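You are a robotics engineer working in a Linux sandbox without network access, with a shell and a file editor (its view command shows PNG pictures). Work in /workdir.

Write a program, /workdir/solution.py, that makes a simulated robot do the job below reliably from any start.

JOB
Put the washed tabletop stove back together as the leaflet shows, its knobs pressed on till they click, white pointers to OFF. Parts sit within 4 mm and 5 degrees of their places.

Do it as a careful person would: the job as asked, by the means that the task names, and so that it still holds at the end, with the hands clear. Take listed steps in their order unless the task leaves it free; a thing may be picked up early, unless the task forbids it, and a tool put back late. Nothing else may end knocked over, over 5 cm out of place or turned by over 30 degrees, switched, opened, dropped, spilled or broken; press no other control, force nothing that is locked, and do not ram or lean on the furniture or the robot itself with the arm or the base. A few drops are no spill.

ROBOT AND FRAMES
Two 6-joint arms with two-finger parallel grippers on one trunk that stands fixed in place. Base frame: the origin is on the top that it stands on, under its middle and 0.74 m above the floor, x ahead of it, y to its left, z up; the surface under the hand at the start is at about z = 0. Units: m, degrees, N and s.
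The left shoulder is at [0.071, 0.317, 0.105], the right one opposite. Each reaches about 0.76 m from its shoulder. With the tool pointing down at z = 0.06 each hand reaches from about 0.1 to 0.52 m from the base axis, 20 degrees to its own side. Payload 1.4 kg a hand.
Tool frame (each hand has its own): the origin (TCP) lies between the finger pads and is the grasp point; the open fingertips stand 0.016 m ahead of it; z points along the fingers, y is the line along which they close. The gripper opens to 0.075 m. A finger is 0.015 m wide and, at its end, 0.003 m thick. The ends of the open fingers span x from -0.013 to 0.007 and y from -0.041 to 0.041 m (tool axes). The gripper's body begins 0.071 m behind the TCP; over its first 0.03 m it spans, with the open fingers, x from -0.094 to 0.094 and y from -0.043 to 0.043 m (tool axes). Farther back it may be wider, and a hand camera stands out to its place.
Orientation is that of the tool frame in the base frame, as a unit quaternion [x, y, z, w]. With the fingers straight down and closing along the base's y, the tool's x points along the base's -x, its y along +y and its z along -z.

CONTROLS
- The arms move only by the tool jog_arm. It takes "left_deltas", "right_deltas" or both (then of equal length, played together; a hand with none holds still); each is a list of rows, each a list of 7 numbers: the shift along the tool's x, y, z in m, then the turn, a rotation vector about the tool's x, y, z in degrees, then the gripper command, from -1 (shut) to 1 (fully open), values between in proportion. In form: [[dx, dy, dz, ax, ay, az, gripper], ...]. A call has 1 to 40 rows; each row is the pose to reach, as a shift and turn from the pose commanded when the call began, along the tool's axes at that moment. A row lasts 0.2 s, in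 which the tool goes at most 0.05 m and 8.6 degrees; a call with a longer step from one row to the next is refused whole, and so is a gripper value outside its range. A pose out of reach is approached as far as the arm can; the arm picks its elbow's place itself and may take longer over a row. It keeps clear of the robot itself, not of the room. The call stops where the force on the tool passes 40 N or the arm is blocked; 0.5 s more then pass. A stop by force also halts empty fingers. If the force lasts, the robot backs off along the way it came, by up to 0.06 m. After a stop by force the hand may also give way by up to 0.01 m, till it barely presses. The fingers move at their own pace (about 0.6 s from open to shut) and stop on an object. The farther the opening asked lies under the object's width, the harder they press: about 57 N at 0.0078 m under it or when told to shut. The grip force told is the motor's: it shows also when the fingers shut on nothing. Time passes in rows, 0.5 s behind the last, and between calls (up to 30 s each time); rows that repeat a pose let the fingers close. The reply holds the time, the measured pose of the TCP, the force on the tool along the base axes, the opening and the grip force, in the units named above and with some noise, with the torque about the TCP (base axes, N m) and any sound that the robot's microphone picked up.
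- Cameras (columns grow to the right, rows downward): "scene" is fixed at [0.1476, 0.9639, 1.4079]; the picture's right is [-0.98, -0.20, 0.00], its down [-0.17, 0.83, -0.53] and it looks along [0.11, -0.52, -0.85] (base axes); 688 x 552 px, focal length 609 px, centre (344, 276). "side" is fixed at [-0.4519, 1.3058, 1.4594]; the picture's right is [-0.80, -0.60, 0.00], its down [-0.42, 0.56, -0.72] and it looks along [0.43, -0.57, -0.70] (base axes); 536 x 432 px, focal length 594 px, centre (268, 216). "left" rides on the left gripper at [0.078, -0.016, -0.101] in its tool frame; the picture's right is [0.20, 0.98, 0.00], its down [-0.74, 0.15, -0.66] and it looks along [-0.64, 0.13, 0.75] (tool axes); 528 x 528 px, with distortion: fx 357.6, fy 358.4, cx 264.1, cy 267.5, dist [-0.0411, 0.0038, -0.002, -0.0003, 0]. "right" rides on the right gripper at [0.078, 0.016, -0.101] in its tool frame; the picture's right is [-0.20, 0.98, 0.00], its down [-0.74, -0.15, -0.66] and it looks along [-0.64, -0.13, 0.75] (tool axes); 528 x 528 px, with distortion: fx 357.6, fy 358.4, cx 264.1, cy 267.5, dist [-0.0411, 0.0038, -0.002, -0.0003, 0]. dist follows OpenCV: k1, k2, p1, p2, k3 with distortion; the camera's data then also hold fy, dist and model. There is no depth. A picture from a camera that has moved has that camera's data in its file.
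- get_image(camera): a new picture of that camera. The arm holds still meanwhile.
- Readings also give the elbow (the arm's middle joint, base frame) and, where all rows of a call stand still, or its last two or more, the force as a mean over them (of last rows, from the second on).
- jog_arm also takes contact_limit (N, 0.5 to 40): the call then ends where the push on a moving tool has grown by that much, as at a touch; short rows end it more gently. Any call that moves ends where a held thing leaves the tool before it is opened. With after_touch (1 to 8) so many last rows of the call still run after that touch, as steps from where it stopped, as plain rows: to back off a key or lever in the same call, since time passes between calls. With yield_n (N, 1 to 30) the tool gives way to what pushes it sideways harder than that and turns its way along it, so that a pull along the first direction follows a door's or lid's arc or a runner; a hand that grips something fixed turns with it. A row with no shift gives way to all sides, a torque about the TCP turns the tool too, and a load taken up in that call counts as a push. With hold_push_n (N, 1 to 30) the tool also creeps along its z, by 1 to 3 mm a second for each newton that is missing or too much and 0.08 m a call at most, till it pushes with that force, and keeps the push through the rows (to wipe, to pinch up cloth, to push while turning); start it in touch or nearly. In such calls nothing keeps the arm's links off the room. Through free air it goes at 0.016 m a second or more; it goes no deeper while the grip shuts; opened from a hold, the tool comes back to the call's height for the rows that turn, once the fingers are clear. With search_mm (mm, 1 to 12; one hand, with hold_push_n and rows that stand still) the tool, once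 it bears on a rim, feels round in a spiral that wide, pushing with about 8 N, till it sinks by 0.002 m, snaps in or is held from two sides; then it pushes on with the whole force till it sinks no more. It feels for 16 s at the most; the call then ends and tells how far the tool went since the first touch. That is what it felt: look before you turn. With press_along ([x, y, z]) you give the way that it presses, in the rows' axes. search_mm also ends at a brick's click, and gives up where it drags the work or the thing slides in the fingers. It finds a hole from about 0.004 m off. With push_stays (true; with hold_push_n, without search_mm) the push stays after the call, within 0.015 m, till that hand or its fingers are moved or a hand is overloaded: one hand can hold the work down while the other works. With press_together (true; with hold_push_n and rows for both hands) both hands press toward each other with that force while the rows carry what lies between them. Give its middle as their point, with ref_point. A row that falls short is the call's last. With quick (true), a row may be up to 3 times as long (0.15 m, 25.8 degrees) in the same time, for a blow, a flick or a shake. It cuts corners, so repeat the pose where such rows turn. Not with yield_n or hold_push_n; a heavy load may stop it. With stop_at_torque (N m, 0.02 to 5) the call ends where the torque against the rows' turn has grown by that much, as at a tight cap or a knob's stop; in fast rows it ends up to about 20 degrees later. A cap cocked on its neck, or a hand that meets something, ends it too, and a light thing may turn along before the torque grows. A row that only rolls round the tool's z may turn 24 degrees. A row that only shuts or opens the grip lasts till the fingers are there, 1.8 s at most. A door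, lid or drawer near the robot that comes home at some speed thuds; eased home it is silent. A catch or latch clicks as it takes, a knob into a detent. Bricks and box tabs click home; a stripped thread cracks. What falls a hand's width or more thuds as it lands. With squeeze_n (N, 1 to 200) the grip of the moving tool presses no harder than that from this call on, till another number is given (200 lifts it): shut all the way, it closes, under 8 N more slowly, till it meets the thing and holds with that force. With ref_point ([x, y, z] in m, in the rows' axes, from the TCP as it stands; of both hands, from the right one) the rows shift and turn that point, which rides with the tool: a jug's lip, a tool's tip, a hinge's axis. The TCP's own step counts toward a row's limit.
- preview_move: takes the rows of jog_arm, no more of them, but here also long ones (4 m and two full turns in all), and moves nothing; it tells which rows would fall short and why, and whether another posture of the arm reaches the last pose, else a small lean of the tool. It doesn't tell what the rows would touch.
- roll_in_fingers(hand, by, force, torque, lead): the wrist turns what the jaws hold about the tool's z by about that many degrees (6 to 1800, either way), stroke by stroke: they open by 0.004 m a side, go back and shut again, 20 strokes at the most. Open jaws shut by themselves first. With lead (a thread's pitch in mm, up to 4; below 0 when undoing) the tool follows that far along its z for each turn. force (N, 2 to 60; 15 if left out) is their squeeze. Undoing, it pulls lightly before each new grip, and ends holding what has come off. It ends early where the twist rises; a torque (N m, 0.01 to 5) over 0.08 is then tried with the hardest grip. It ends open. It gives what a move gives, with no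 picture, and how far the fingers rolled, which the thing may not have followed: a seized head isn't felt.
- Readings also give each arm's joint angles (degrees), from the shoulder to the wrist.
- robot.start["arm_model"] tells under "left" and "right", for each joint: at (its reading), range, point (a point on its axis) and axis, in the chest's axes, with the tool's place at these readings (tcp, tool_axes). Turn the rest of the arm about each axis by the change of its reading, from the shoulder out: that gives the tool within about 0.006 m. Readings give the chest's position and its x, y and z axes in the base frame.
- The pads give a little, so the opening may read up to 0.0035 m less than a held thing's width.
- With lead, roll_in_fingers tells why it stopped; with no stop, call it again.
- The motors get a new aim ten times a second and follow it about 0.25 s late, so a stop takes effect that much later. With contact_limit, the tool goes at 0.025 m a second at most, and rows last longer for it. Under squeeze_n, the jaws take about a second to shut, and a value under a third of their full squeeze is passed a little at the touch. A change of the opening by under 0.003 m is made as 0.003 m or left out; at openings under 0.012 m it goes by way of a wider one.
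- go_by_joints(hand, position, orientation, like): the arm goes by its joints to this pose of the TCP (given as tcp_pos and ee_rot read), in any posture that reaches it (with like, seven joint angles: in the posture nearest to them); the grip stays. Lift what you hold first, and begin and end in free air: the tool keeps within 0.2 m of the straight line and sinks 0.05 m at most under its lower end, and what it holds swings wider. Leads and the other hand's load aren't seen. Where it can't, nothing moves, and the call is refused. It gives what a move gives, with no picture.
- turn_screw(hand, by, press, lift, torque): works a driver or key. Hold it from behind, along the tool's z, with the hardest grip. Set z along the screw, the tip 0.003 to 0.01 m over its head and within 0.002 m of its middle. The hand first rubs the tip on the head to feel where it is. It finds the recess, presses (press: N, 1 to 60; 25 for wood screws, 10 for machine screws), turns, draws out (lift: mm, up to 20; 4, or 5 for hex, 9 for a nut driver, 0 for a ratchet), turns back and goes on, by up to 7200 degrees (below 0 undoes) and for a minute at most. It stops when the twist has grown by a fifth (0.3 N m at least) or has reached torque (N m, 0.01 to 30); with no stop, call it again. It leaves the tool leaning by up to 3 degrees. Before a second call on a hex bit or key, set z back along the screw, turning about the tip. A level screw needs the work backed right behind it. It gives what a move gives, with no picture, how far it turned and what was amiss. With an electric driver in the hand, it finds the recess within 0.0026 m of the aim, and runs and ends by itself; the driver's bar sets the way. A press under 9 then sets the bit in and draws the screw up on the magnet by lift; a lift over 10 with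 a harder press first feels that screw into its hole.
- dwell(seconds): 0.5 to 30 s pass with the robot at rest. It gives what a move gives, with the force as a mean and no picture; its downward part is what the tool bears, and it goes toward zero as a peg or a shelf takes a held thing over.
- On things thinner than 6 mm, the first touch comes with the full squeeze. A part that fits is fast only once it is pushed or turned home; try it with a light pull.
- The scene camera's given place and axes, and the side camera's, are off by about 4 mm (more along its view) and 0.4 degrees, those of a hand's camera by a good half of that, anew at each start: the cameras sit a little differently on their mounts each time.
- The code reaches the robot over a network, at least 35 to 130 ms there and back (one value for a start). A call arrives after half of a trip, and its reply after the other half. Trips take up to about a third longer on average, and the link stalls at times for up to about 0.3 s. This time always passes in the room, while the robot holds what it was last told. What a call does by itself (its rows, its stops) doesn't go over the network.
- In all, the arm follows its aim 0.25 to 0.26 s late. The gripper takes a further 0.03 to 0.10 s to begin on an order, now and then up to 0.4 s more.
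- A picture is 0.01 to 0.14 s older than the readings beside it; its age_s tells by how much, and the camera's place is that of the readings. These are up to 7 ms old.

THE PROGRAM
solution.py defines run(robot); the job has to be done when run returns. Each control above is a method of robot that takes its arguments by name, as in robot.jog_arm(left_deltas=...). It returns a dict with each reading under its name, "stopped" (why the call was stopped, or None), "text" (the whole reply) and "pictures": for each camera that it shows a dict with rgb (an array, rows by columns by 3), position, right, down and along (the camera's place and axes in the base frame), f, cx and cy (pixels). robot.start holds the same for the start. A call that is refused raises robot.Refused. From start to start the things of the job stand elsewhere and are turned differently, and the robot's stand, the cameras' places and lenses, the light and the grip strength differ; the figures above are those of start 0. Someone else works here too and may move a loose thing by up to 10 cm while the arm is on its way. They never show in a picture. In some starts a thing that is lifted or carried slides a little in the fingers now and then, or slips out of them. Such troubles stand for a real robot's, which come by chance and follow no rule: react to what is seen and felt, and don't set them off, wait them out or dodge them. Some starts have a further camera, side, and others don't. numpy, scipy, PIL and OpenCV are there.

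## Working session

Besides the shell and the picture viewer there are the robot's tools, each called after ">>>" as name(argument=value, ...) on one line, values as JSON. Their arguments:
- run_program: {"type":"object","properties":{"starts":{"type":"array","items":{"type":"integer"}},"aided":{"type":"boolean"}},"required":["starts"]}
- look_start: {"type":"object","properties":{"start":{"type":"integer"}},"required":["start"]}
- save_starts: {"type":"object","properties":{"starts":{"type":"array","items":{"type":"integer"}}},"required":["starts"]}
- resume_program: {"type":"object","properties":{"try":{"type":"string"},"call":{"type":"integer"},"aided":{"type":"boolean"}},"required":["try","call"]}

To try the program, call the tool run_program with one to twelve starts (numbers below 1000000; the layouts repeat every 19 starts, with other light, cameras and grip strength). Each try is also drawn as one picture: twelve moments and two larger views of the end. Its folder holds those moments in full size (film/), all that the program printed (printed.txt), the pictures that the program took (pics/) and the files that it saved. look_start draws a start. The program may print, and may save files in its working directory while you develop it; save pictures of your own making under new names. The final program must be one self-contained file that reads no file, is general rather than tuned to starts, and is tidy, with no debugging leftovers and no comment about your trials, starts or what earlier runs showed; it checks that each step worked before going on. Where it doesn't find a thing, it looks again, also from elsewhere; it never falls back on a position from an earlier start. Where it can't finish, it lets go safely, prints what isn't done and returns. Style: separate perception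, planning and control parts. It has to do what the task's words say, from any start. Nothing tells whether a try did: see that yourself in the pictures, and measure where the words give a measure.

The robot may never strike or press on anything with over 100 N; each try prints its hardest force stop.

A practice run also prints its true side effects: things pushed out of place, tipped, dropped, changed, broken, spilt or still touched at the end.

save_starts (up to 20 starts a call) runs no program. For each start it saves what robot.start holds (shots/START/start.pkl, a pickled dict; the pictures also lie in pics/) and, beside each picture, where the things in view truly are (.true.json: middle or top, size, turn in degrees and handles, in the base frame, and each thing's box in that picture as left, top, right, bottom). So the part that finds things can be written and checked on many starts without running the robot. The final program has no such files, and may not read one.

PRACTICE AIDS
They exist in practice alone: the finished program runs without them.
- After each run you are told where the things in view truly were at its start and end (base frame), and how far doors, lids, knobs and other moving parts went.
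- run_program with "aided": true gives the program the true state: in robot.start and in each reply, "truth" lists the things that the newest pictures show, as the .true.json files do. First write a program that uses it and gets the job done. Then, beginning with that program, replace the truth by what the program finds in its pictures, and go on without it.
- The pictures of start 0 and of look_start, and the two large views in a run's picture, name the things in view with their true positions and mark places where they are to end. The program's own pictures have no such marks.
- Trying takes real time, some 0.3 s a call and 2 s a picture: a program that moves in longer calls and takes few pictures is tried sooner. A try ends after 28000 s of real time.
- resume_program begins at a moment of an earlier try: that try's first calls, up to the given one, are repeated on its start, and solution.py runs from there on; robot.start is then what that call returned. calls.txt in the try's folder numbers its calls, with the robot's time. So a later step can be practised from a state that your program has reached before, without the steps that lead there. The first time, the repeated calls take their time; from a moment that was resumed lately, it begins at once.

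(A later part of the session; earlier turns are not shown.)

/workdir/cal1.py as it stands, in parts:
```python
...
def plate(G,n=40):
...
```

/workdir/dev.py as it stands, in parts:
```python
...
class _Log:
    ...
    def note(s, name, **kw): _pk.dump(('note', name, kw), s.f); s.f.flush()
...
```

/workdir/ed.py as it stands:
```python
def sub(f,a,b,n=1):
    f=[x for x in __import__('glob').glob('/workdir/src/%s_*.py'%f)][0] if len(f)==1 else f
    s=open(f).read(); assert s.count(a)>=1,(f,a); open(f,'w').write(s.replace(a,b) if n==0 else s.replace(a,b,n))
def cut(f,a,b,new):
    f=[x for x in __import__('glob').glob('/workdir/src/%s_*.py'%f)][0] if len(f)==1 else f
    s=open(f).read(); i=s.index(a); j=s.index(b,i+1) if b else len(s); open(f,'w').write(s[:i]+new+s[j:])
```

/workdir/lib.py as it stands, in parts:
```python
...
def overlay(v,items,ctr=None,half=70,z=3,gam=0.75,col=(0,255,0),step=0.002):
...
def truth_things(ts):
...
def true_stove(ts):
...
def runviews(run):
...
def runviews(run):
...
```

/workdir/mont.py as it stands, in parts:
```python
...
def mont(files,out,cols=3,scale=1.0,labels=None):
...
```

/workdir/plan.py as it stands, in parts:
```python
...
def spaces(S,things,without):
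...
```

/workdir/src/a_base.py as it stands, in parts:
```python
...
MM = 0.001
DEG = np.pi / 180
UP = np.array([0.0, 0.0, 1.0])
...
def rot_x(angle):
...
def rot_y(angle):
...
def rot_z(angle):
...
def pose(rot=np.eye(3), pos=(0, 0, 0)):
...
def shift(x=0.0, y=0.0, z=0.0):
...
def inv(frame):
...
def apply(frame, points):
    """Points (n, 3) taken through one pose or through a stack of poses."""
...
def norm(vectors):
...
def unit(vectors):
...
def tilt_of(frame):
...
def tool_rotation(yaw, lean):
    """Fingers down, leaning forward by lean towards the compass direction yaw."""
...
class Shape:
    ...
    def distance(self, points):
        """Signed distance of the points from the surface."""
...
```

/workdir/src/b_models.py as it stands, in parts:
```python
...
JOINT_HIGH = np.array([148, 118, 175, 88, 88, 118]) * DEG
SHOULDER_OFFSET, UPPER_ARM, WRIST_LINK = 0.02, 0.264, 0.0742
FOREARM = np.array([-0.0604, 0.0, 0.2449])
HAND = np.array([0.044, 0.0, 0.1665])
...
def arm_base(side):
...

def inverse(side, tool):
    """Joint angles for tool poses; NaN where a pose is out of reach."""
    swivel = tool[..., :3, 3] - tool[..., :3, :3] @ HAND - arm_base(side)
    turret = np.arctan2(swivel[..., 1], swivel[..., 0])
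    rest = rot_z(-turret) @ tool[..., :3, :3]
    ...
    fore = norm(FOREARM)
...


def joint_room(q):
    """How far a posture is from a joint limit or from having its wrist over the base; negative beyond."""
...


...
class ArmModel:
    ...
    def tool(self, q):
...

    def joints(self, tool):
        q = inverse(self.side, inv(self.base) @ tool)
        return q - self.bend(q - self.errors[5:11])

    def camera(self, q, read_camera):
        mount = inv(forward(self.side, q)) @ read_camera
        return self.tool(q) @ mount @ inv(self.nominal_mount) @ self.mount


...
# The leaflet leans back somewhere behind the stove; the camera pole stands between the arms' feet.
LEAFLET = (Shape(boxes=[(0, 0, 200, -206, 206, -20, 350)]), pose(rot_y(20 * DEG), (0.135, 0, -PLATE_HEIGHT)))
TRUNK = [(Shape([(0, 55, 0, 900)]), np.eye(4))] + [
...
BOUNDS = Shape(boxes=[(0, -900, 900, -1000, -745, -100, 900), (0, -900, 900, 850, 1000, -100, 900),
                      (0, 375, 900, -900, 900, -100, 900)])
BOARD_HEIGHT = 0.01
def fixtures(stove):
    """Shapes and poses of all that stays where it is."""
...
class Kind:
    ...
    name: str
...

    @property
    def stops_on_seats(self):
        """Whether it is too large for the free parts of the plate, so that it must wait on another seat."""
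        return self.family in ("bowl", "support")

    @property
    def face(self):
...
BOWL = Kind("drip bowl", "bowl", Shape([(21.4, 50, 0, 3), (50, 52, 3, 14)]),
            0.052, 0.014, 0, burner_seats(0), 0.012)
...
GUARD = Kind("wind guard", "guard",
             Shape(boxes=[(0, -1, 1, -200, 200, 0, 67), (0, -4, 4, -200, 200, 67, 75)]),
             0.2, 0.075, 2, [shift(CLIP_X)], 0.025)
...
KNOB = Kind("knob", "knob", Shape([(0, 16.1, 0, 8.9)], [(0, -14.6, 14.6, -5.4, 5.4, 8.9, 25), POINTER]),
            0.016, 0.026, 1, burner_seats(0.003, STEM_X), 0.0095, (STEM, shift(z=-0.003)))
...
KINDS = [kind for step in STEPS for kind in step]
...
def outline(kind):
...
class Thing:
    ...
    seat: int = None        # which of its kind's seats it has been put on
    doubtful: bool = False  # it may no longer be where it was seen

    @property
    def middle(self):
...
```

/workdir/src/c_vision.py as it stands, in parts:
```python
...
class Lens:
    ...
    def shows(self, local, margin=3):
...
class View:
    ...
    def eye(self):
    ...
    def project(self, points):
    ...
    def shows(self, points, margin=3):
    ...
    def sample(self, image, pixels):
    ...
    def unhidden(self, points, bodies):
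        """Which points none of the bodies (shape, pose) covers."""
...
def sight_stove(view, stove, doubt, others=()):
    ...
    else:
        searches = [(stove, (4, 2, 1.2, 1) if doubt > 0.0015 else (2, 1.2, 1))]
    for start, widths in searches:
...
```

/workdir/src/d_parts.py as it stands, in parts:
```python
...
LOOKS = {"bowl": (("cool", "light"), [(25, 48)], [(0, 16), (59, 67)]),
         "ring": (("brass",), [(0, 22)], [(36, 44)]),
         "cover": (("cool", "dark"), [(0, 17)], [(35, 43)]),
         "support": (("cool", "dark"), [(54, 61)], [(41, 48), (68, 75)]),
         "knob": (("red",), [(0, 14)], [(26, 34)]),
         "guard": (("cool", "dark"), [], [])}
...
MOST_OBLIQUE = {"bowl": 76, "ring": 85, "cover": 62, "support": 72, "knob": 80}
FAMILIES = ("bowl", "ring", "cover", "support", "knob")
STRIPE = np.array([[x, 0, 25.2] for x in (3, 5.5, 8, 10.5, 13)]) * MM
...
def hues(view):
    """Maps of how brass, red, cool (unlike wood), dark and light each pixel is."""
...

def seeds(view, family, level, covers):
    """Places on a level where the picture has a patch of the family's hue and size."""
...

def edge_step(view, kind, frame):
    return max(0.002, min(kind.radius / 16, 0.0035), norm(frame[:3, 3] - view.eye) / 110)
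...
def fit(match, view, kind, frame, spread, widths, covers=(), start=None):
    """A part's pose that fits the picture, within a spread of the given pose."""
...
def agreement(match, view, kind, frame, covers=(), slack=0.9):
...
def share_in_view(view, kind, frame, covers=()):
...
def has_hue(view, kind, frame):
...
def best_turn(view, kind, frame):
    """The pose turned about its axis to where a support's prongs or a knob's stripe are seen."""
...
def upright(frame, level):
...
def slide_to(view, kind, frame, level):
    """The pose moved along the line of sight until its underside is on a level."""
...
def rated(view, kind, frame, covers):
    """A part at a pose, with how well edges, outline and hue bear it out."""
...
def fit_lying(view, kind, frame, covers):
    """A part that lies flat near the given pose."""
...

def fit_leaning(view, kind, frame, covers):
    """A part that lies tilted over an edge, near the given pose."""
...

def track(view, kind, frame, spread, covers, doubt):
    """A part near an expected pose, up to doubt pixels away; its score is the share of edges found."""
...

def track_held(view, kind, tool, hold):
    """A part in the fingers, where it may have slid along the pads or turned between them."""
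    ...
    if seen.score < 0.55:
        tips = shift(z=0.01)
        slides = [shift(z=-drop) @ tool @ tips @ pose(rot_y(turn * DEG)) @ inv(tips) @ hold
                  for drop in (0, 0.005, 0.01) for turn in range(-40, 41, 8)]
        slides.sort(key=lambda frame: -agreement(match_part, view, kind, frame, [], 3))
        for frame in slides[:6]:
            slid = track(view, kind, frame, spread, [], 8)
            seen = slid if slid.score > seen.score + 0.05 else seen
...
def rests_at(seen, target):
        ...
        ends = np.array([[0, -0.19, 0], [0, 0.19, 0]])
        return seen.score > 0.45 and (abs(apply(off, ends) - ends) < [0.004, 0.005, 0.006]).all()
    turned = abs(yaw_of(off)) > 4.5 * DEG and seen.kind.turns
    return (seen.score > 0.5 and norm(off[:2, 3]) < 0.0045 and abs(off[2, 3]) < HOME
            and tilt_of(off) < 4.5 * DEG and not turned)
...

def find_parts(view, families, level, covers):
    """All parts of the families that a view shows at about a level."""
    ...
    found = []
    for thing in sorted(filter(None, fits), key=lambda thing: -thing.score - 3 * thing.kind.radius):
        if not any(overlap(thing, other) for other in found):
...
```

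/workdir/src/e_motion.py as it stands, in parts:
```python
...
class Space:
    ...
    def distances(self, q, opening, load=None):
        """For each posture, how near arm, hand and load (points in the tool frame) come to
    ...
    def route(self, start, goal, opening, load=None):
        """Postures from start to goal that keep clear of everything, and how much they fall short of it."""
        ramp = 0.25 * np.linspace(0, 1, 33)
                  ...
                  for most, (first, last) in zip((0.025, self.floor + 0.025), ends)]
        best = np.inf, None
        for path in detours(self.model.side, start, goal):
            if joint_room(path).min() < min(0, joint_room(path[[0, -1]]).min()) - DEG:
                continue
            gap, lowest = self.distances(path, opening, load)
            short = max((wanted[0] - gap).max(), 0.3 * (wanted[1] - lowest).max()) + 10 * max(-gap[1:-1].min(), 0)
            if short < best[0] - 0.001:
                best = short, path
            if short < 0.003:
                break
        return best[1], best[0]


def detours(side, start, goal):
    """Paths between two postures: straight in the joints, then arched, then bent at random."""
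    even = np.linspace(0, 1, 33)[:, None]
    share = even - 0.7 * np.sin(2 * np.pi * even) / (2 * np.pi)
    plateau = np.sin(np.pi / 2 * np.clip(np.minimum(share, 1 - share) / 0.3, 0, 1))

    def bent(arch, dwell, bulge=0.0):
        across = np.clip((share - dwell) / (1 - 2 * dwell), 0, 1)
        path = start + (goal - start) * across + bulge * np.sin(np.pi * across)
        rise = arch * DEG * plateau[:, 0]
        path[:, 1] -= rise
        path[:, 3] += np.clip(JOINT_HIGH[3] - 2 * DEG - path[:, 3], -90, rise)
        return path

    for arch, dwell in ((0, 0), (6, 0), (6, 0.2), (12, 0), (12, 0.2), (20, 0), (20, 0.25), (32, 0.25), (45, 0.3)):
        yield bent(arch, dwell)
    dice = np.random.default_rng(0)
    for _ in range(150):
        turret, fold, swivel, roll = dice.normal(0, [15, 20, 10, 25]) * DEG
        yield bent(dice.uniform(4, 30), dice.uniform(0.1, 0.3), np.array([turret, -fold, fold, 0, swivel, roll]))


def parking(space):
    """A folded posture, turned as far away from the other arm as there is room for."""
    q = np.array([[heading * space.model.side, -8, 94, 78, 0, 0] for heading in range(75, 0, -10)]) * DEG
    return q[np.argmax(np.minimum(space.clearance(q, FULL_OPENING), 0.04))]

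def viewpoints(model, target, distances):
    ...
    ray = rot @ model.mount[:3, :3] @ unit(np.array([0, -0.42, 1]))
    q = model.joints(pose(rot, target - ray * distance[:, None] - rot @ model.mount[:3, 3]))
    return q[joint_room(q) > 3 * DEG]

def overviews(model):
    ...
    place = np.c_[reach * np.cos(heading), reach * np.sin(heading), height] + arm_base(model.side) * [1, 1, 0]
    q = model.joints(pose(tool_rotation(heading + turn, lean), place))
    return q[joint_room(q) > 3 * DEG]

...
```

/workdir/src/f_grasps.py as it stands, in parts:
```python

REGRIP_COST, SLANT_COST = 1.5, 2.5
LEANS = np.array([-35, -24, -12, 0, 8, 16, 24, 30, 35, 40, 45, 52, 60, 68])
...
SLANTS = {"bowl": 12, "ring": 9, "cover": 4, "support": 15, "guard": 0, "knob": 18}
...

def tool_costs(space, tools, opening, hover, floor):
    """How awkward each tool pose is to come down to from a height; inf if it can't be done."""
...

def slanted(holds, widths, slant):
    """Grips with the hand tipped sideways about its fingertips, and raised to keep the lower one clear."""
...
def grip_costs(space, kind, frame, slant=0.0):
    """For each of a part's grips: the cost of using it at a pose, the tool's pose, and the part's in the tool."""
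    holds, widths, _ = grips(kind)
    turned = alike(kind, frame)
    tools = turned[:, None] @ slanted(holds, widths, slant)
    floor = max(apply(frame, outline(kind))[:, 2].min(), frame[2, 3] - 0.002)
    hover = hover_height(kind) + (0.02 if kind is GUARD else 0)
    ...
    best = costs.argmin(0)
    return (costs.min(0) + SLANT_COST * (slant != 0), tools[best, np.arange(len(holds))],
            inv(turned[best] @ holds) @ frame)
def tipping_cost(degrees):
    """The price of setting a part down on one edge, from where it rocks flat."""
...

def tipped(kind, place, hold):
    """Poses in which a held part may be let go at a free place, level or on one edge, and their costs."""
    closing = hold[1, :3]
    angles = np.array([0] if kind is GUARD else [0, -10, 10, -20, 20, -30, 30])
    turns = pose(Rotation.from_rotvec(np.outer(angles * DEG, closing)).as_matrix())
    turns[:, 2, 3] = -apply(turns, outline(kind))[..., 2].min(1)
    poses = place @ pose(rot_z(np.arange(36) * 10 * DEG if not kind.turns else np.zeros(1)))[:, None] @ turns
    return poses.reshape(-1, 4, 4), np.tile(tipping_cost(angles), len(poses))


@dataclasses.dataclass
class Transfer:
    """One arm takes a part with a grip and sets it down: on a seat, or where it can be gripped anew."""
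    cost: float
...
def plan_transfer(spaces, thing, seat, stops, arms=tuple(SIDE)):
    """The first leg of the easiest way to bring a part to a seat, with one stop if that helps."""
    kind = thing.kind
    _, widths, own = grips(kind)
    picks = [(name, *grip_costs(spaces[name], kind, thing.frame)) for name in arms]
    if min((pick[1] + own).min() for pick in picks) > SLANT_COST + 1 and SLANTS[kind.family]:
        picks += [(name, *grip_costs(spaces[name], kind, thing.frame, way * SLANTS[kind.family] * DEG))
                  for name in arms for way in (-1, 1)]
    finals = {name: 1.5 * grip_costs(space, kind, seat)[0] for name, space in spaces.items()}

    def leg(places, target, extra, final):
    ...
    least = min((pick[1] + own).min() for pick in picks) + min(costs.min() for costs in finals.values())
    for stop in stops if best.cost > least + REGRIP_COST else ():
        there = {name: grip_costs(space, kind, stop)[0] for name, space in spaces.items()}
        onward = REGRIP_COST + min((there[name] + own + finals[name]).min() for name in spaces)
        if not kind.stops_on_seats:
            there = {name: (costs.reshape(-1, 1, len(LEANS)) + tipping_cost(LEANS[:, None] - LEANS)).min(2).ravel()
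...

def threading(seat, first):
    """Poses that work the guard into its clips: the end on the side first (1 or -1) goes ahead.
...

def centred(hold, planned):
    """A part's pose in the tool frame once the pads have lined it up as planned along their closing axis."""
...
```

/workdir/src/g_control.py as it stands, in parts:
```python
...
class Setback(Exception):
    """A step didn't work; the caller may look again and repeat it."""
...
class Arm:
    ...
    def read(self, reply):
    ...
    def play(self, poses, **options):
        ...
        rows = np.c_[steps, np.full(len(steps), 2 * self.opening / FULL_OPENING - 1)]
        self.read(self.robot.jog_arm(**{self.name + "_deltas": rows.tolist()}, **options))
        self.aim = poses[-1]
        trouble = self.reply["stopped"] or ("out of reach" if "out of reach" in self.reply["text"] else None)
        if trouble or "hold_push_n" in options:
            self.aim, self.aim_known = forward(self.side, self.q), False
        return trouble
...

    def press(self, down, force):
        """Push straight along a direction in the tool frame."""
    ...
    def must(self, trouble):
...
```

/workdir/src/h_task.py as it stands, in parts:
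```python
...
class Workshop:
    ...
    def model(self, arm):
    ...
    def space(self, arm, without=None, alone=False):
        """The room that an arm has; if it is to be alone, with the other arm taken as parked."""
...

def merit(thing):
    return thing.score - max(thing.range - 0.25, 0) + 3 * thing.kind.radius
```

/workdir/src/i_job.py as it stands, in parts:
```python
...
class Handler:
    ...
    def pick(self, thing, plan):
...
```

View /workdir/v/a.png

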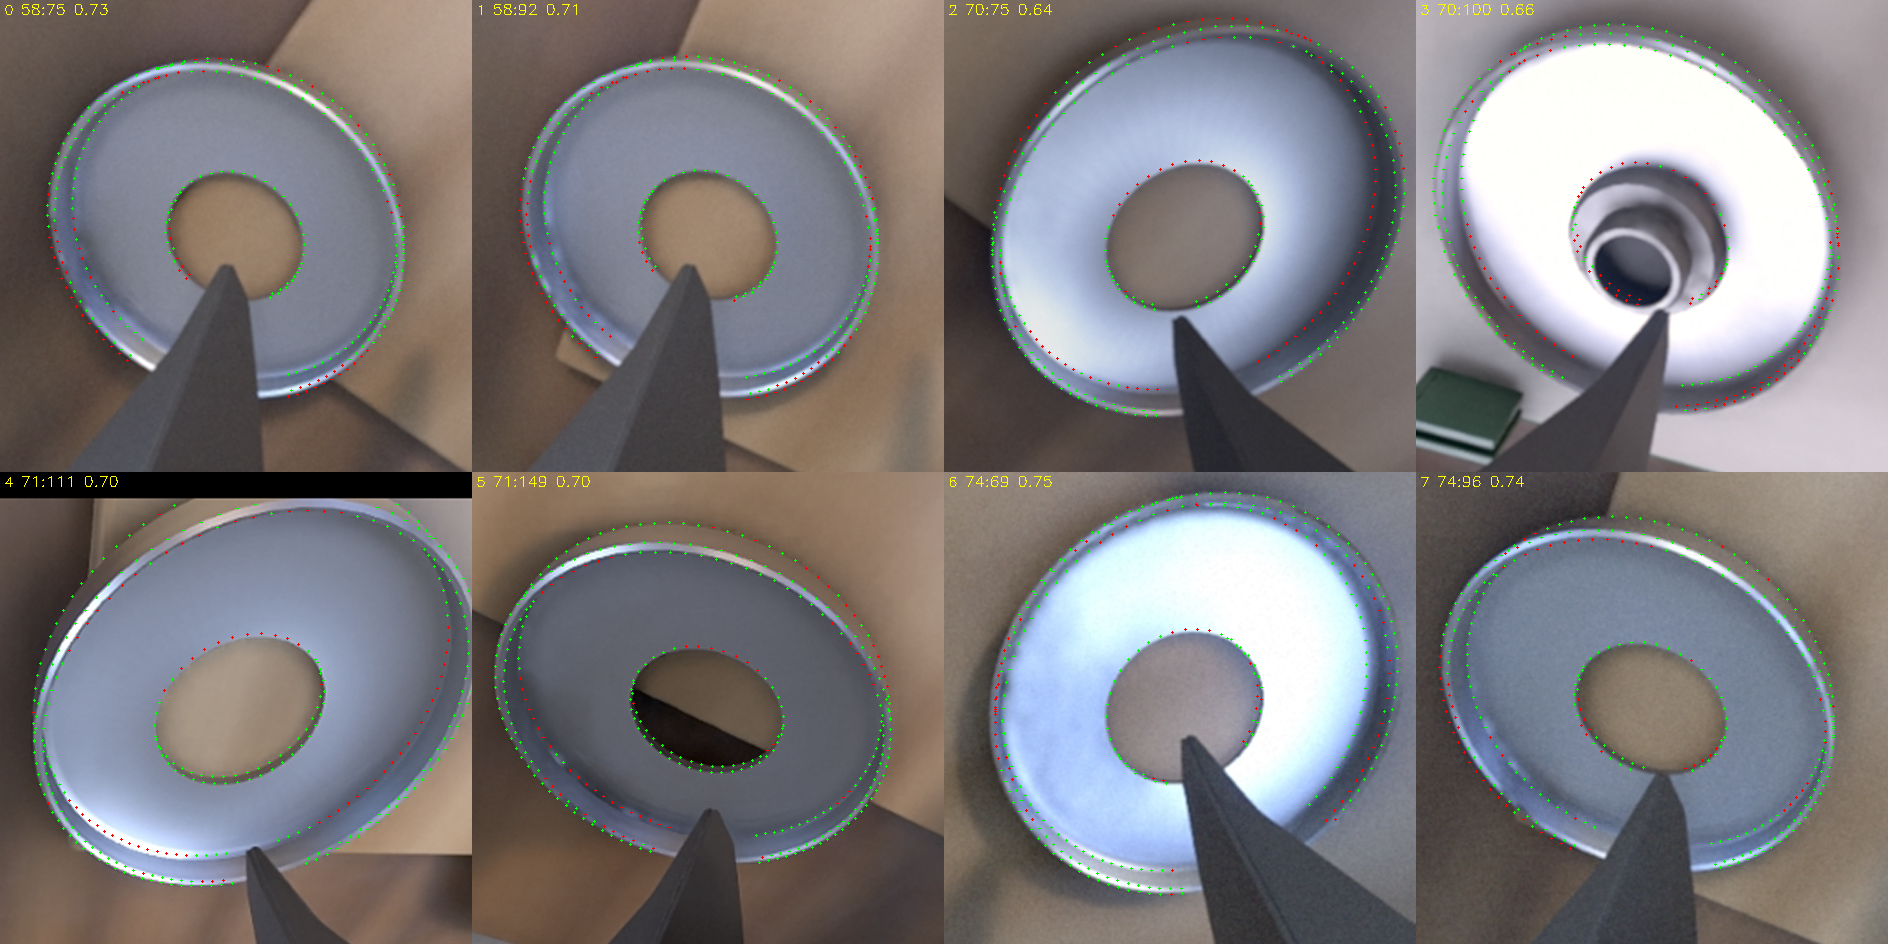

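```bash
cd /workdir; cp -r src src_016; cat > t.py <<'E'
from ed import *
cut('b','def inverse(side, tool):','def joint_room(q):','''def wrist_place(side, tool):
    """The turret's angle, and in its plane: the hand's rotation, its pitch, and the wrist out and up."""
    swivel = tool[..., :3, 3] - tool[..., :3, :3] @ HAND - arm_base(side)
    turret = np.arctan2(swivel[..., 1], swivel[..., 0])
    rest = rot_z(-turret) @ tool[..., :3, :3]
    pitch = np.arctan2(rest[..., 0, 2], rest[..., 2, 2]) % (2 * np.pi)
    out = norm(swivel[..., :2]) - SHOULDER_OFFSET - WRIST_LINK * np.sin(pitch)
    return turret, rest, pitch, out, swivel[..., 2] - WRIST_LINK * np.cos(pitch)


def inverse(side, tool):
    """Joint angles for tool poses; NaN where a pose is out of reach."""
    turret, rest, pitch, out, up = wrist_place(side, tool)
    fore = norm(FOREARM)
    cosine = (out ** 2 + up ** 2 - UPPER_ARM ** 2 - fore ** 2) / (2 * UPPER_ARM * fore)
    bend = np.arccos(np.where(abs(cosine) <= 1, cosine, np.nan))
    shoulder = np.arctan2(out, up) - np.arctan2(fore * np.sin(bend), UPPER_ARM + fore * cosine)
    elbow = bend + np.arctan2(-FOREARM[0], FOREARM[2])
    return np.stack([turret, shoulder, elbow, pitch - shoulder - elbow,
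                     np.arcsin(np.clip(-rest[..., 1, 2], -1, 1)),
                     np.arctan2(rest[..., 1, 0], rest[..., 1, 1])], -1)


''')
cut('b','    def joints(self, tool):','    def camera(','''    def joints(self, tool):
        """Readings for tool poses, and how far each is from a limit or from full stretch."""
        q = inverse(self.side, inv(self.base) @ tool)
        q = q - self.bend(q - self.errors[5:11])
        slack = FULL_STRETCH - np.hypot(*wrist_place(self.side, tool)[3:])
        return q, np.minimum(joint_room(q), slack / (2 * MM) * DEG)

''')
sub('b','FOREARM = np.array','FULL_STRETCH = 0.519    # from shoulder to wrist\nFOREARM = np.array')
sub('b','(0, 0, 200, -206, 206, -20, 350)','(0, 0, 170, -204, 204, -20, 350)')
sub('b','(0, 375, 900, -900, 900, -100, 900)])','(0, 425, 900, -900, 900, -100, 900), (0, 375, 900, -900, 900, 160, 900)])')
cut('b','    @property\n    def stops_on_seats','    @property\n    def face','''    @property
    def is_wide(self):
        """Whether it goes round a burner, and is too large for the free parts of the plate."""
        return self.family in ("bowl", "support")

''')
sub('b','''    doubtful: bool = False  # it may no longer be where it was seen
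''','''    doubtful: bool = False  # it may no longer be where it was seen
    clicked: bool = False   # it was heard to snap on when it was last put down
''')
for f in 'fi': sub(f,'stops_on_seats','is_wide',0)

cut('e','        best = np.inf, None\n','def parking(','''        best = np.inf, None
        for path in detours(start, goal):
            if (joint_room(path).min() < min(0, joint_room(path[[0, -1]]).min()) - DEG
                    or path[:, 2].min() < min(start[2], goal[2], 55 * DEG) - DEG):
                continue
            gap, lowest = self.distances(path, opening, load)
            short = (max((wanted[0] - gap).max(), 0.5 * (wanted[1] - lowest).max())
                     + 10 * max((np.minimum(wanted[0], 0) - gap).max(), 0))
            detour = (abs(np.diff(path, axis=0)).sum(0) - abs(goal - start)).max()
            best = min(best, (short + 0.005 * detour, path), key=lambda option: option[0])
            if short < 0.003:
                break
        return best[1]


def detours(start, goal):
    """Paths between two postures: straight in the joints, then arched, then bent more and more at random."""
    even = np.linspace(0, 1, 33)[:, None]
    share = even - 0.7 * np.sin(2 * np.pi * even) / (2 * np.pi)
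    plateau = np.sin(np.pi / 2 * np.clip(np.minimum(share, 1 - share) / 0.3, 0, 1))

    def bent(arch, dwell, bulge=0.0):
        across = np.clip((share - dwell) / (1 - 2 * dwell), 0, 1)
        path = start + (goal - start) * across + bulge * np.sin(np.pi * across)
        rise = arch * DEG * plateau[:, 0]
        path[:, 1] -= rise
        path[:, 3] += np.clip(JOINT_HIGH[3] - 2 * DEG - path[:, 3], -90, rise)
        return path

    for arch, dwell in ((0, 0), (3, 0), (6, 0), (6, 0.2), (12, 0), (12, 0.2), (20, 0), (20, 0.25), (32, 0.25)):
        yield bent(arch, dwell)
    dice = np.random.default_rng(0)
    for size in np.linspace(0.3, 1.3, 160):
        turret, fold, swivel, roll = dice.normal(0, [15, 20, 10, 25]) * DEG * size
        yield bent(dice.uniform(0, 30) * size, dice.uniform(0.05, 0.3),
                   np.array([turret, -fold, fold, 0, swivel, roll]))


''')
sub('e','Postures from start to goal that keep clear of everything, and how much they fall short of it.','Postures from start to goal that keep as clear of everything as can be, or None.')
sub('e','''    q = model.joints(pose(rot, target - ray * distance[:, None] - rot @ model.mount[:3, 3]))
    return q[joint_room(q) > 3 * DEG]''','''    q, room = model.joints(pose(rot, target - ray * distance[:, None] - rot @ model.mount[:3, 3]))
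    return q[room > 4 * DEG]''')
sub('e','''    q = model.joints(pose(tool_rotation(heading + turn, lean), place))
    return q[joint_room(q) > 3 * DEG]''','''    q, room = model.joints(pose(tool_rotation(heading + turn, lean), place))
    return q[room > 4 * DEG]''')

sub('f','REGRIP_COST, SLANT_COST = 1.5, 2.5','REGRIP_COST, SLANT_COST = 1.5, 2.5')
cut('f','def tool_costs(','def slanted(','''def tool_costs(space, tools, opening, hover, floor, caution=1.0):
    """How awkward each tool pose is to come down to from a height; inf if it can't be done."""
    (high, room_above), (low, room) = space.model.joints(shift(z=hover) @ tools), space.model.joints(tools)
    room = np.minimum(room, room_above)
    usable = room > 3 * DEG * caution
    costs = np.full(len(tools), np.inf)
    if usable.any():
        high, low = high[usable], low[usable]
        gap, lowest = space.distances(np.vstack([low, (low + high) / 2, high]), opening)
        gap, lowest = gap.reshape(3, -1).min(0), lowest[:len(low)]
        lean = np.arccos(np.clip(-tools[usable, 2, 2], -1, 1))
        cost = ((lean / (28 * DEG)) ** 2 + np.clip(1.5 - room[usable] / (7 * DEG), 0, None) ** 2
                + np.clip(1.5 - low[:, 2] / (30 * DEG), 0, None) * 2 + np.clip(2 - gap / 0.006, 0, None) ** 2
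                + (low[:, 4] / (45 * DEG)) ** 2 + (low[:, 5] / (150 * DEG)) ** 2)
        costs[usable] = np.where((gap > 0.002 * caution) & (lowest > floor + 0.001), cost, np.inf)
    for tried in space.tried:
        apart = norm((tools - tried)[:, :3, 3]) / 0.08 + norm((tools - tried)[:, :3, :3].reshape(-1, 9)) / 0.6
        costs += 2 * np.clip(1 - apart / 2, 0, None)
    return costs


''')
sub('f','''    tools = turned[:, None] @ slanted(holds, widths, slant)''','''    tools = turned[:, None] @ slanted(holds, widths, slant * SLANTS[kind.family] * DEG)''')
sub('f','''    """For each of a part's grips: the cost of using it at a pose, the tool's pose, and the part's in the tool."""
''','''    """For each of a part's grips: the cost of using it at a pose, the tool's pose, and the part's in the tool.

    slant is in units of what the part tolerates.
    """
''')
sub('f','SLANT_COST * (slant != 0)','SLANT_COST * abs(slant) ** 1.5')
cut('f','def tipped(','@dataclasses.dataclass','''def tipped(kind, place, hold):
    """Poses in which a held part may be let go at a free place, level or on one edge, and their costs."""
    closing = unit(hold[1, :3] * [1, 1, 0])
    angles = np.array([0] if kind is GUARD else [0, -10, 10, -20, 20, -30, 30])
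    vectors = np.vstack([np.outer(angles, closing), np.outer(angles[1:5], np.cross(closing, UP))])
    turns = pose(Rotation.from_rotvec(vectors * DEG).as_matrix())
    turns[:, 2, 3] = -apply(turns, outline(kind))[..., 2].min(1)
    spins = np.zeros(1) if kind in (GUARD, KNOB) else np.arange(36) * 10 * DEG
    poses = place @ pose(rot_z(spins))[:, None] @ turns
    return poses.reshape(-1, 4, 4), np.tile(tipping_cost(norm(vectors)), len(poses))


''')
cut('f','    picks = [(name, *grip_costs(spaces[name], kind, thing.frame)) for name in arms]','    finals = ','''    picks = [(name, *grip_costs(spaces[name], kind, thing.frame)) for name in arms]
    for slant in (1, 1.7, 2.4) if SLANTS[kind.family] else ():
        if min((pick[1] + own).min() for pick in picks) > SLANT_COST * slant ** 1.5 + 1:
            picks += [(name, *grip_costs(spaces[name], kind, thing.frame, way * slant))
                      for name in arms for way in (-1, 1)]
''')
sub('f','''    for stop in stops if best.cost''','''    for stop, guided in stops if best.cost''')
sub('f','        if not kind.is_wide:\n','        if not guided:\n')
sub('f','''    """The first leg of the easiest way to bring a part to a seat, with one stop if that helps."""''','''    """The first leg of the easiest way to bring a part to a seat, with one stop if that helps.

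    Each stop is a pose, and whether the part has to go over a guide there.
    """''')
cut('f','def threading(','def centred(','''def guard_poses(seat, first, marks):
    """Poses of the guard over its seat, with the end on the side first (1 or -1) named first.

    Each mark holds, in mm: how far each end is across its slot, the shift towards
    the first end, and the height of each end.
    """
    across_first, across_second, along, height_first, height_second = np.transpose(marks) * MM
    first, length = first * np.sign(seat[1, 1]), 2 * GUARD.radius
    across = np.sign(seat[0, 0]) * np.array([across_first, across_second])
    turn = rot_z(first * (across[1] - across[0]) / length) @ rot_x(first * (height_first - height_second) / length)
    return seat @ pose(turn, np.c_[across.mean(0), first * along, (height_first + height_second) / 2])


def guard_ends(seat, first, frame):
    """How far, in mm, the first and the second end of the guard are across their slots and above their seats."""
    ends = apply(inv(seat) @ frame, np.outer([1, -1], [0, first * np.sign(frame[1, 1]) * GUARD.radius, 0])) / MM
    return ends[:, 0] * np.sign(seat[0, 0]), ends[:, 2]


def zigzag(top, bottom, count, swing):
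    """Marks from top to bottom that swing to and fro, and how many of them are well above the clips."""
    marks = np.linspace(top, bottom, count) + np.outer((-1) ** np.arange(count), swing + [0, 0, 0])
    heights = marks[:, 4 if top[3] < GUARD.lead / MM else 3]
    return marks, (heights > GUARD.lead / MM + 3).sum()


''')
E
python3 t.py && grep -n "joints(" src/*.py
```

```text
src/b_models.py:110:    def joints(self, tool):
src/e_motion.py:136:    q, room = model.joints(pose(rot, target - ray * distance[:, None] - rot @ model.mount[:3, 3]))
src/e_motion.py:146:    q, room = model.joints(pose(tool_rotation(heading + turn, lean), place))
src/f_grasps.py:52:    (high, room_above), (low, room) = space.model.joints(shift(z=hover) @ tools), space.model.joints(tools)
src/g_control.py:135:            self.read(self.robot.go_by_joints(
src/h_task.py:81:        path = self.model(arm).joints(tools)
```

```bash
cd /workdir; cat > t.py <<'E'
from ed import *
cut('f','def guard_poses(','def centred(','''# Marks for the guard, in mm: each end across its slot, shift towards the first end, each end's height.
# One end after the other zigzags down onto its clip, so that it drops into the slot as it brushes over it.
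SWING = 3.3
THREADING = [
    np.vstack([np.linspace([0, 0, -6, 42, 56], [0, 0, -6, 19.5, 33.5], 15) + np.outer(
        (-1) ** np.arange(15), [SWING, SWING, 0, 0, 0]), [[0, 0, -6, 13, 33], [0, 0, 3, 13, 34]]]),
    np.vstack([np.linspace([0, 0, 3, 14, 38], [0, 0, 3, 10, 19.5], 13) + np.outer(
        (-1) ** np.arange(13), [0, SWING, 0, 0, 0]), [[0, 0, 2, 6, 12], [0, 0, 0, 1, 3], [0, 0, 0, -4, -4]]])]


def guard_poses(seat, first, marks):
    """Poses of the guard over its seat; first is the side (1 or -1) of the end that goes ahead."""
    across_first, across_second, along, height_first, height_second = marks.T * MM
    slope = first / (2 * GUARD.radius)
    turn = rot_z(slope * (across_second - across_first)) @ rot_x(slope * (height_first - height_second))
    place = np.c_[(across_first + across_second) / 2, first * along, (height_first + height_second) / 2]
    return seat @ pose(turn, place)


def guard_ends(seat, first, frame):
    """The lower corners of the guard, first end first, in the frame of its seat."""
    return apply(inv(seat) @ frame, np.outer([first, -first], [0, GUARD.radius, 0]))


''')

# ---- perception
sub('c','''(4, 2, 1.2, 1) if doubt > 0.0015 else (2, 1.2, 1)''','''(4, 2, 1.2, 1)''')
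sub('d','''FAMILIES = (''','''LEAST_SCORE = {"bowl": 0.52, "ring": 0.6, "cover": 0.6, "support": 0.52, "knob": 0.6}
FAMILIES = (''')
cut('d','def seeds(','def edge_step(','''def plan_view(view, height, cell):
    """A grid of points at a height round the camera, and which of them the view shows steeply enough."""
    x, y = np.meshgrid(*(np.arange(-0.48, 0.48, cell) + middle for middle in view.eye[:2]), indexing="ij")
    points = np.stack([x, y, 0 * x + height], -1)
    valid = view.shows(points, 1) & (-unit(points - view.eye)[..., 2] > np.cos(68 * DEG))
    return points, valid.astype(np.float32)


def peaks_of(score, points, least):
    peaks = (score > least) & (score == cv2.dilate(score, np.ones((11, 11))))
    return points[peaks][np.argsort(-score[peaks])]


def seeds(view, family, level, covers):
    """Places on a level where the picture has a patch of the family's hue and size."""
    cell = 0.003
    names, filled, free = LOOKS[family]
    points, valid = plan_view(view, level + 0.009, cell)
    pixels = view.project(points)
    radius = np.hypot(*np.mgrid[-25:26, -25:26]) * cell / MM
    kernels = [sum((a <= radius) & (radius <= b) for a, b in zones).astype(np.float32) for zones in (filled, free)]
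    shares = [cv2.filter2D(valid, -1, kernel / kernel.sum()) for kernel in kernels]
    score = 0
    for name in names:
        patch = view.sample(hues(view)[name], pixels) * valid
        inside, outside = (cv2.filter2D(patch, -1, kernel / kernel.sum()) / np.maximum(share, 0.1)
                           for kernel, share in zip(kernels, shares))
        score = np.maximum(score, (inside - outside) * (shares[0] > 0.55) * (shares[1] > 0.35))
    places = peaks_of(score, points, 0.25)
    return places[view.unhidden(places, covers)][:10] - 0.009 * UP


def rim_seeds(view, kind, level):
    """Places on a level where the picture has a round edge of a part's size, whatever its hue."""
    cell, rim = 0.002, kind.shape.tubes[:, 1].max()
    points, valid = plan_view(view, level + 0.012, cell)
    along, across = np.gradient(view.sample(view.rgb, view.project(points)).mean(2))
    slope = along + 1j * across
    field = slope ** 2 / (abs(slope) ** 2 + 16) * valid
    u, v = np.mgrid[-36:37, -36:37] * cell
    kernel = np.exp(2j * np.arctan2(v, u)) * (abs(np.hypot(u, v) - rim) < 0.002 + 0.05 * rim)
    score = sum(cv2.filter2D(part(field), -1, part(kernel) / abs(kernel).sum()) for part in (np.real, np.imag))
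    return peaks_of(score, points, 0.08)[:8] - 0.012 * UP


''')
cut('d','def fit_leaning(','def track(','''def leaning(kind, frame, heading, lean):
    """A pose tilted about the part's middle towards a compass direction."""
    middle = shift(z=kind.height / 2)
    return frame @ middle @ pose(rot_z(heading) @ rot_y(lean) @ rot_z(-heading)) @ inv(middle)


def fit_leaning(view, kind, frame, covers):
    """A part that lies tilted over an edge, near the given pose."""
    lean = min(0.45, 0.01 / kind.radius)
    spread = [0.008, 0.008, 0.004, lean / 2, lean / 2, 0.3]
    trials = []
    for heading in np.arange(0, 360, 60 if kind is KNOB else 120) * DEG:
        trial = leaning(kind, frame, heading, lean)
        for widths in ((5, 3), (3, 2)):
            trial = fit(match_outline, view, kind, best_turn(view, kind, trial), spread, widths, covers)
        trials.append(rated(view, kind, fit(match_part, view, kind, trial, spread, (2.5, 1.5, 1), covers), covers))
    return max(trials, key=lambda thing: thing.score)


def well_seen(view, thing, covers):
    family = thing.kind.family
    facing = unit(view.eye - thing.middle) @ thing.frame[:3, 2] > np.cos(MOST_OBLIQUE[family] * DEG)
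    return (facing and thing.score > LEAST_SCORE[family]
            and share_in_view(view, thing.kind, thing.frame, covers) > 0.6)


def identify(view, family, place, covers):
    """The part of a family that best explains the picture at a place, or None."""
    kinds, level = [kind for kind in KINDS if kind.family == family], place[2]
    flat = [fit_lying(view, kind, shift(*place), covers) for kind in kinds]
    best = max(flat, key=lambda thing: thing.score - 3 * abs(thing.frame[2, 3] - level))
    if 0.15 < best.score < 0.78 and family != "cover":
        for thing in sorted(flat, key=lambda thing: -thing.score)[:2]:
            start = upright(slide_to(view, thing.kind, thing.frame, level), level)
            tilted = fit_leaning(view, thing.kind, start, covers)
            steepest = min(0.75, 0.016 / thing.kind.radius)
            if tilted.score > best.score + 0.04 and 5 * DEG < tilt_of(tilted.frame) < steepest:
                best = tilted
    on_level = abs(best.frame[2, 3] - level) < 0.006 + 0.05 * norm(view.eye - place)
    return best if on_level and well_seen(view, best, covers) else None


''')
sub('d','''def track_held(''','''def fit_fallen(view, kind, frame, covers):
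    """A part near a pose that may lie higher or lower than that, and lean on something."""
    lean = min(0.45, 0.014 / kind.radius)
    spread = [0.01] * 3 + [lean / 2] * 2 + [0.3]
    starts = [frame] + [leaning(kind, frame, heading * DEG, lean) for heading in range(0, 360, 72)]
    trials = [track(view, kind, best_turn(view, kind, start), spread, covers, 12) for start in starts]
    trials.sort(key=lambda thing: -thing.score)
    trials += [track(view, kind, best_turn(view, kind, thing.frame), spread, covers, 5) for thing in trials[:2]]
    best = max(trials, key=lambda thing: thing.score - 0.1 * tilt_of(thing.frame))
    best.score *= has_hue(view, kind, best.frame)
    return best


def track_held(''')
cut('d','        tips = shift(z=0.01)\n        slides','        for frame in slides[:6]','''        tips = shift(z=0.01)
        turns = [rot_y(turn * DEG) for turn in range(-40, 41, 8)] + [rot_x(turn * DEG) for turn in (-22, -12, 12, 22)]
        slides = [shift(z=-drop) @ tool @ tips @ pose(turn) @ inv(tips) @ hold
                  for drop in (0, 0.005, 0.01) for turn in turns]
        slides.sort(key=lambda frame: -agreement(match_part, view, kind, frame, [], 3))
''')
sub('d','''[0.004, 0.005, 0.006]).all()''','''[0.0045, 0.005, 0.006]).all()''')
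sub('d','''    return (seen.score > 0.5 and norm''','''    return (seen.score > 0.45 and norm''')
sub('d','''def find_parts(''','''def merit(thing):
    """How much a sighting counts against others of the same place."""
    return thing.score - max(thing.range - 0.25, 0) + 3 * thing.kind.radius + 0.25 * thing.kind.is_wide


def find_parts(''')
sub('d','''key=lambda thing: -thing.score - 3 * thing.kind.radius):''','''key=merit, reverse=True):''')

# ---- control
sub('g','''        self.read(self.robot.jog_arm(**{self.name + "_deltas": rows.tolist()}, **options))
''','''        try:
            self.read(self.robot.jog_arm(**{self.name + "_deltas": rows.tolist()}, **options))
        except self.robot.Refused as refusal:
            raise Setback("a move was refused: %s" % refusal) from refusal
''')
sub('g','''    def press(self''','''    def weave(self, path, free):
        """Go to and fro through postures; the first free ones touch nothing and teach how to hit each side."""
        before, command = self.q, np.nan_to_num(inverse(self.side, self.aim) - self.q) + self.q
        bias = np.array([command - self.q] * 2)
        for k, q in enumerate(path):
            rows = np.linspace(command, q + np.sign(q - before) * self.LAG + bias[k % 2], 5)[1:]
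            self.must(self.run(rows))
            if k < free:
                bias[k % 2 if k else slice(None)] += 0.7 * (q - self.q)
            before, command = q, rows[-1]

    def press(self''')
E
python3 t.py; export OMP_NUM_THREADS=1; cat > t.py <<'E'
from lib import *
ims=[]
for run,ns,lev in (('016_start70',(144,172,176,204),0.007),('016_start58',None,0.064),('016_start72',None,0.064)):
    L,V=runviews(run); S0=true_stove(L[0][2]['truth'])
    vs=[v for v in V if v.n in ns] if ns else [v for v in V if v.tag=='look_at' and v.n>100 and abs(v.eye[1]-v.note['stove'][1,3])<0.3][:4]
    for v in vs:
        S=v.note['stove']; cov=fixtures(S); t0=time.time(); P=rim_seeds(v,BOWL,lev)[:3]
        F=[fit_fallen(v,BOWL,shift(*p),cov) for p in P]
        print(run[-2:],v.n,'%.1fs'%(time.time()-t0),[((t.middle-(S-S0)[:3,3])*1e3).round().tolist()+[round(tilt_of(t.frame)/DEG),round(float(t.score),2)] for t in F],[((t.middle*1e3).round().tolist(),t.tilt) for t in truth_things(v.truth) if t.kind is BOWL])
        ims.append(overlay(v,[(BOWL.shape,t.frame,(0,255,0) if t.score>0.52 else (0,0,255)) for t in F],z=0.9,step=0.004))
mont(ims,'v/a.png',4)
E
python3 t.py
```

```text
70 144 2.0s [[497.0, -322.0, 26.0, 9, 0.67], [499.0, -323.0, 22.0, 7, 0.67], [499.0, -230.0, 16.0, 1, 0.62]] [([499.0, -229.0, 17.0], 0), ([499.0, -321.0, 25.0], 9), ([348.0, 284.0, 62.0], 0)]
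70 172 2.1s [[501.0, -229.0, 13.0, 2, 0.63], [498.0, -321.0, 26.0, 7, 0.64], [512.0, -202.0, 14.0, 1, 0.18]] [([499.0, -229.0, 17.0], 0), ([499.0, -321.0, 25.0], 9), ([348.0, 284.0, 62.0], 0)]
70 176 1.8s [[498.0, -323.0, 26.0, 9, 0.58], [499.0, -231.0, 17.0, 2, 0.61], [499.0, -231.0, 17.0, 2, 0.61]] [([499.0, -229.0, 17.0], 0), ([499.0, -321.0, 25.0], 9), ([348.0, 284.0, 62.0], 0)]
70 204 1.8s [[497.0, -320.0, 26.0, 9, 0.58], [499.0, -223.0, 14.0, 10, 0.49], [489.0, -317.0, 15.0, 21, 0.25]] [([499.0, -229.0, 17.0], 0), ([499.0, -321.0, 25.0], 9), ([348.0, 284.0, 62.0], 0)]
58 112 1.8s [[321.0, -2.0, 59.0, 3, 0.75], [494.0, -113.0, 67.0, 17, 0.58], [477.0, 92.0, 75.0, 14, 0.49]] [([475.0, -402.0, 17.0], 0), ([525.0, -611.0, 16.0], 11), ([322.0, 1.0, 62.0], 0)]
58 279 1.8s [[326.0, -144.0, 62.0, 2, 0.7], [315.0, -4.0, 63.0, 10, 0.57], [489.0, -90.0, 66.0, 10, 0.51]] [([315.0, 147.0, 62.0], 0), ([327.0, -145.0, 62.0], 0), ([321.0, 0.0, 62.0], 0)]
72 102 2.0s [[324.0, 62.0, 62.0, 1, 0.7], [437.0, -11.0, 77.0, 14, 0.48], [451.0, -49.0, 62.0, 13, 0.42]] [([513.0, -355.0, 17.0], 0), ([324.0, 63.0, 62.0], 0), ([330.0, -550.0, 17.0], 0)]
72 430 2.1s [[320.0, -81.0, 61.0, 0, 0.69], [311.0, 51.0, 60.0, 16, 0.55], [336.0, -111.0, 69.0, 16, 0.37]] [([321.0, -81.0, 62.0], 0), ([323.0, 63.0, 62.0], 0), ([332.0, -546.0, 17.0], 0)]
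```

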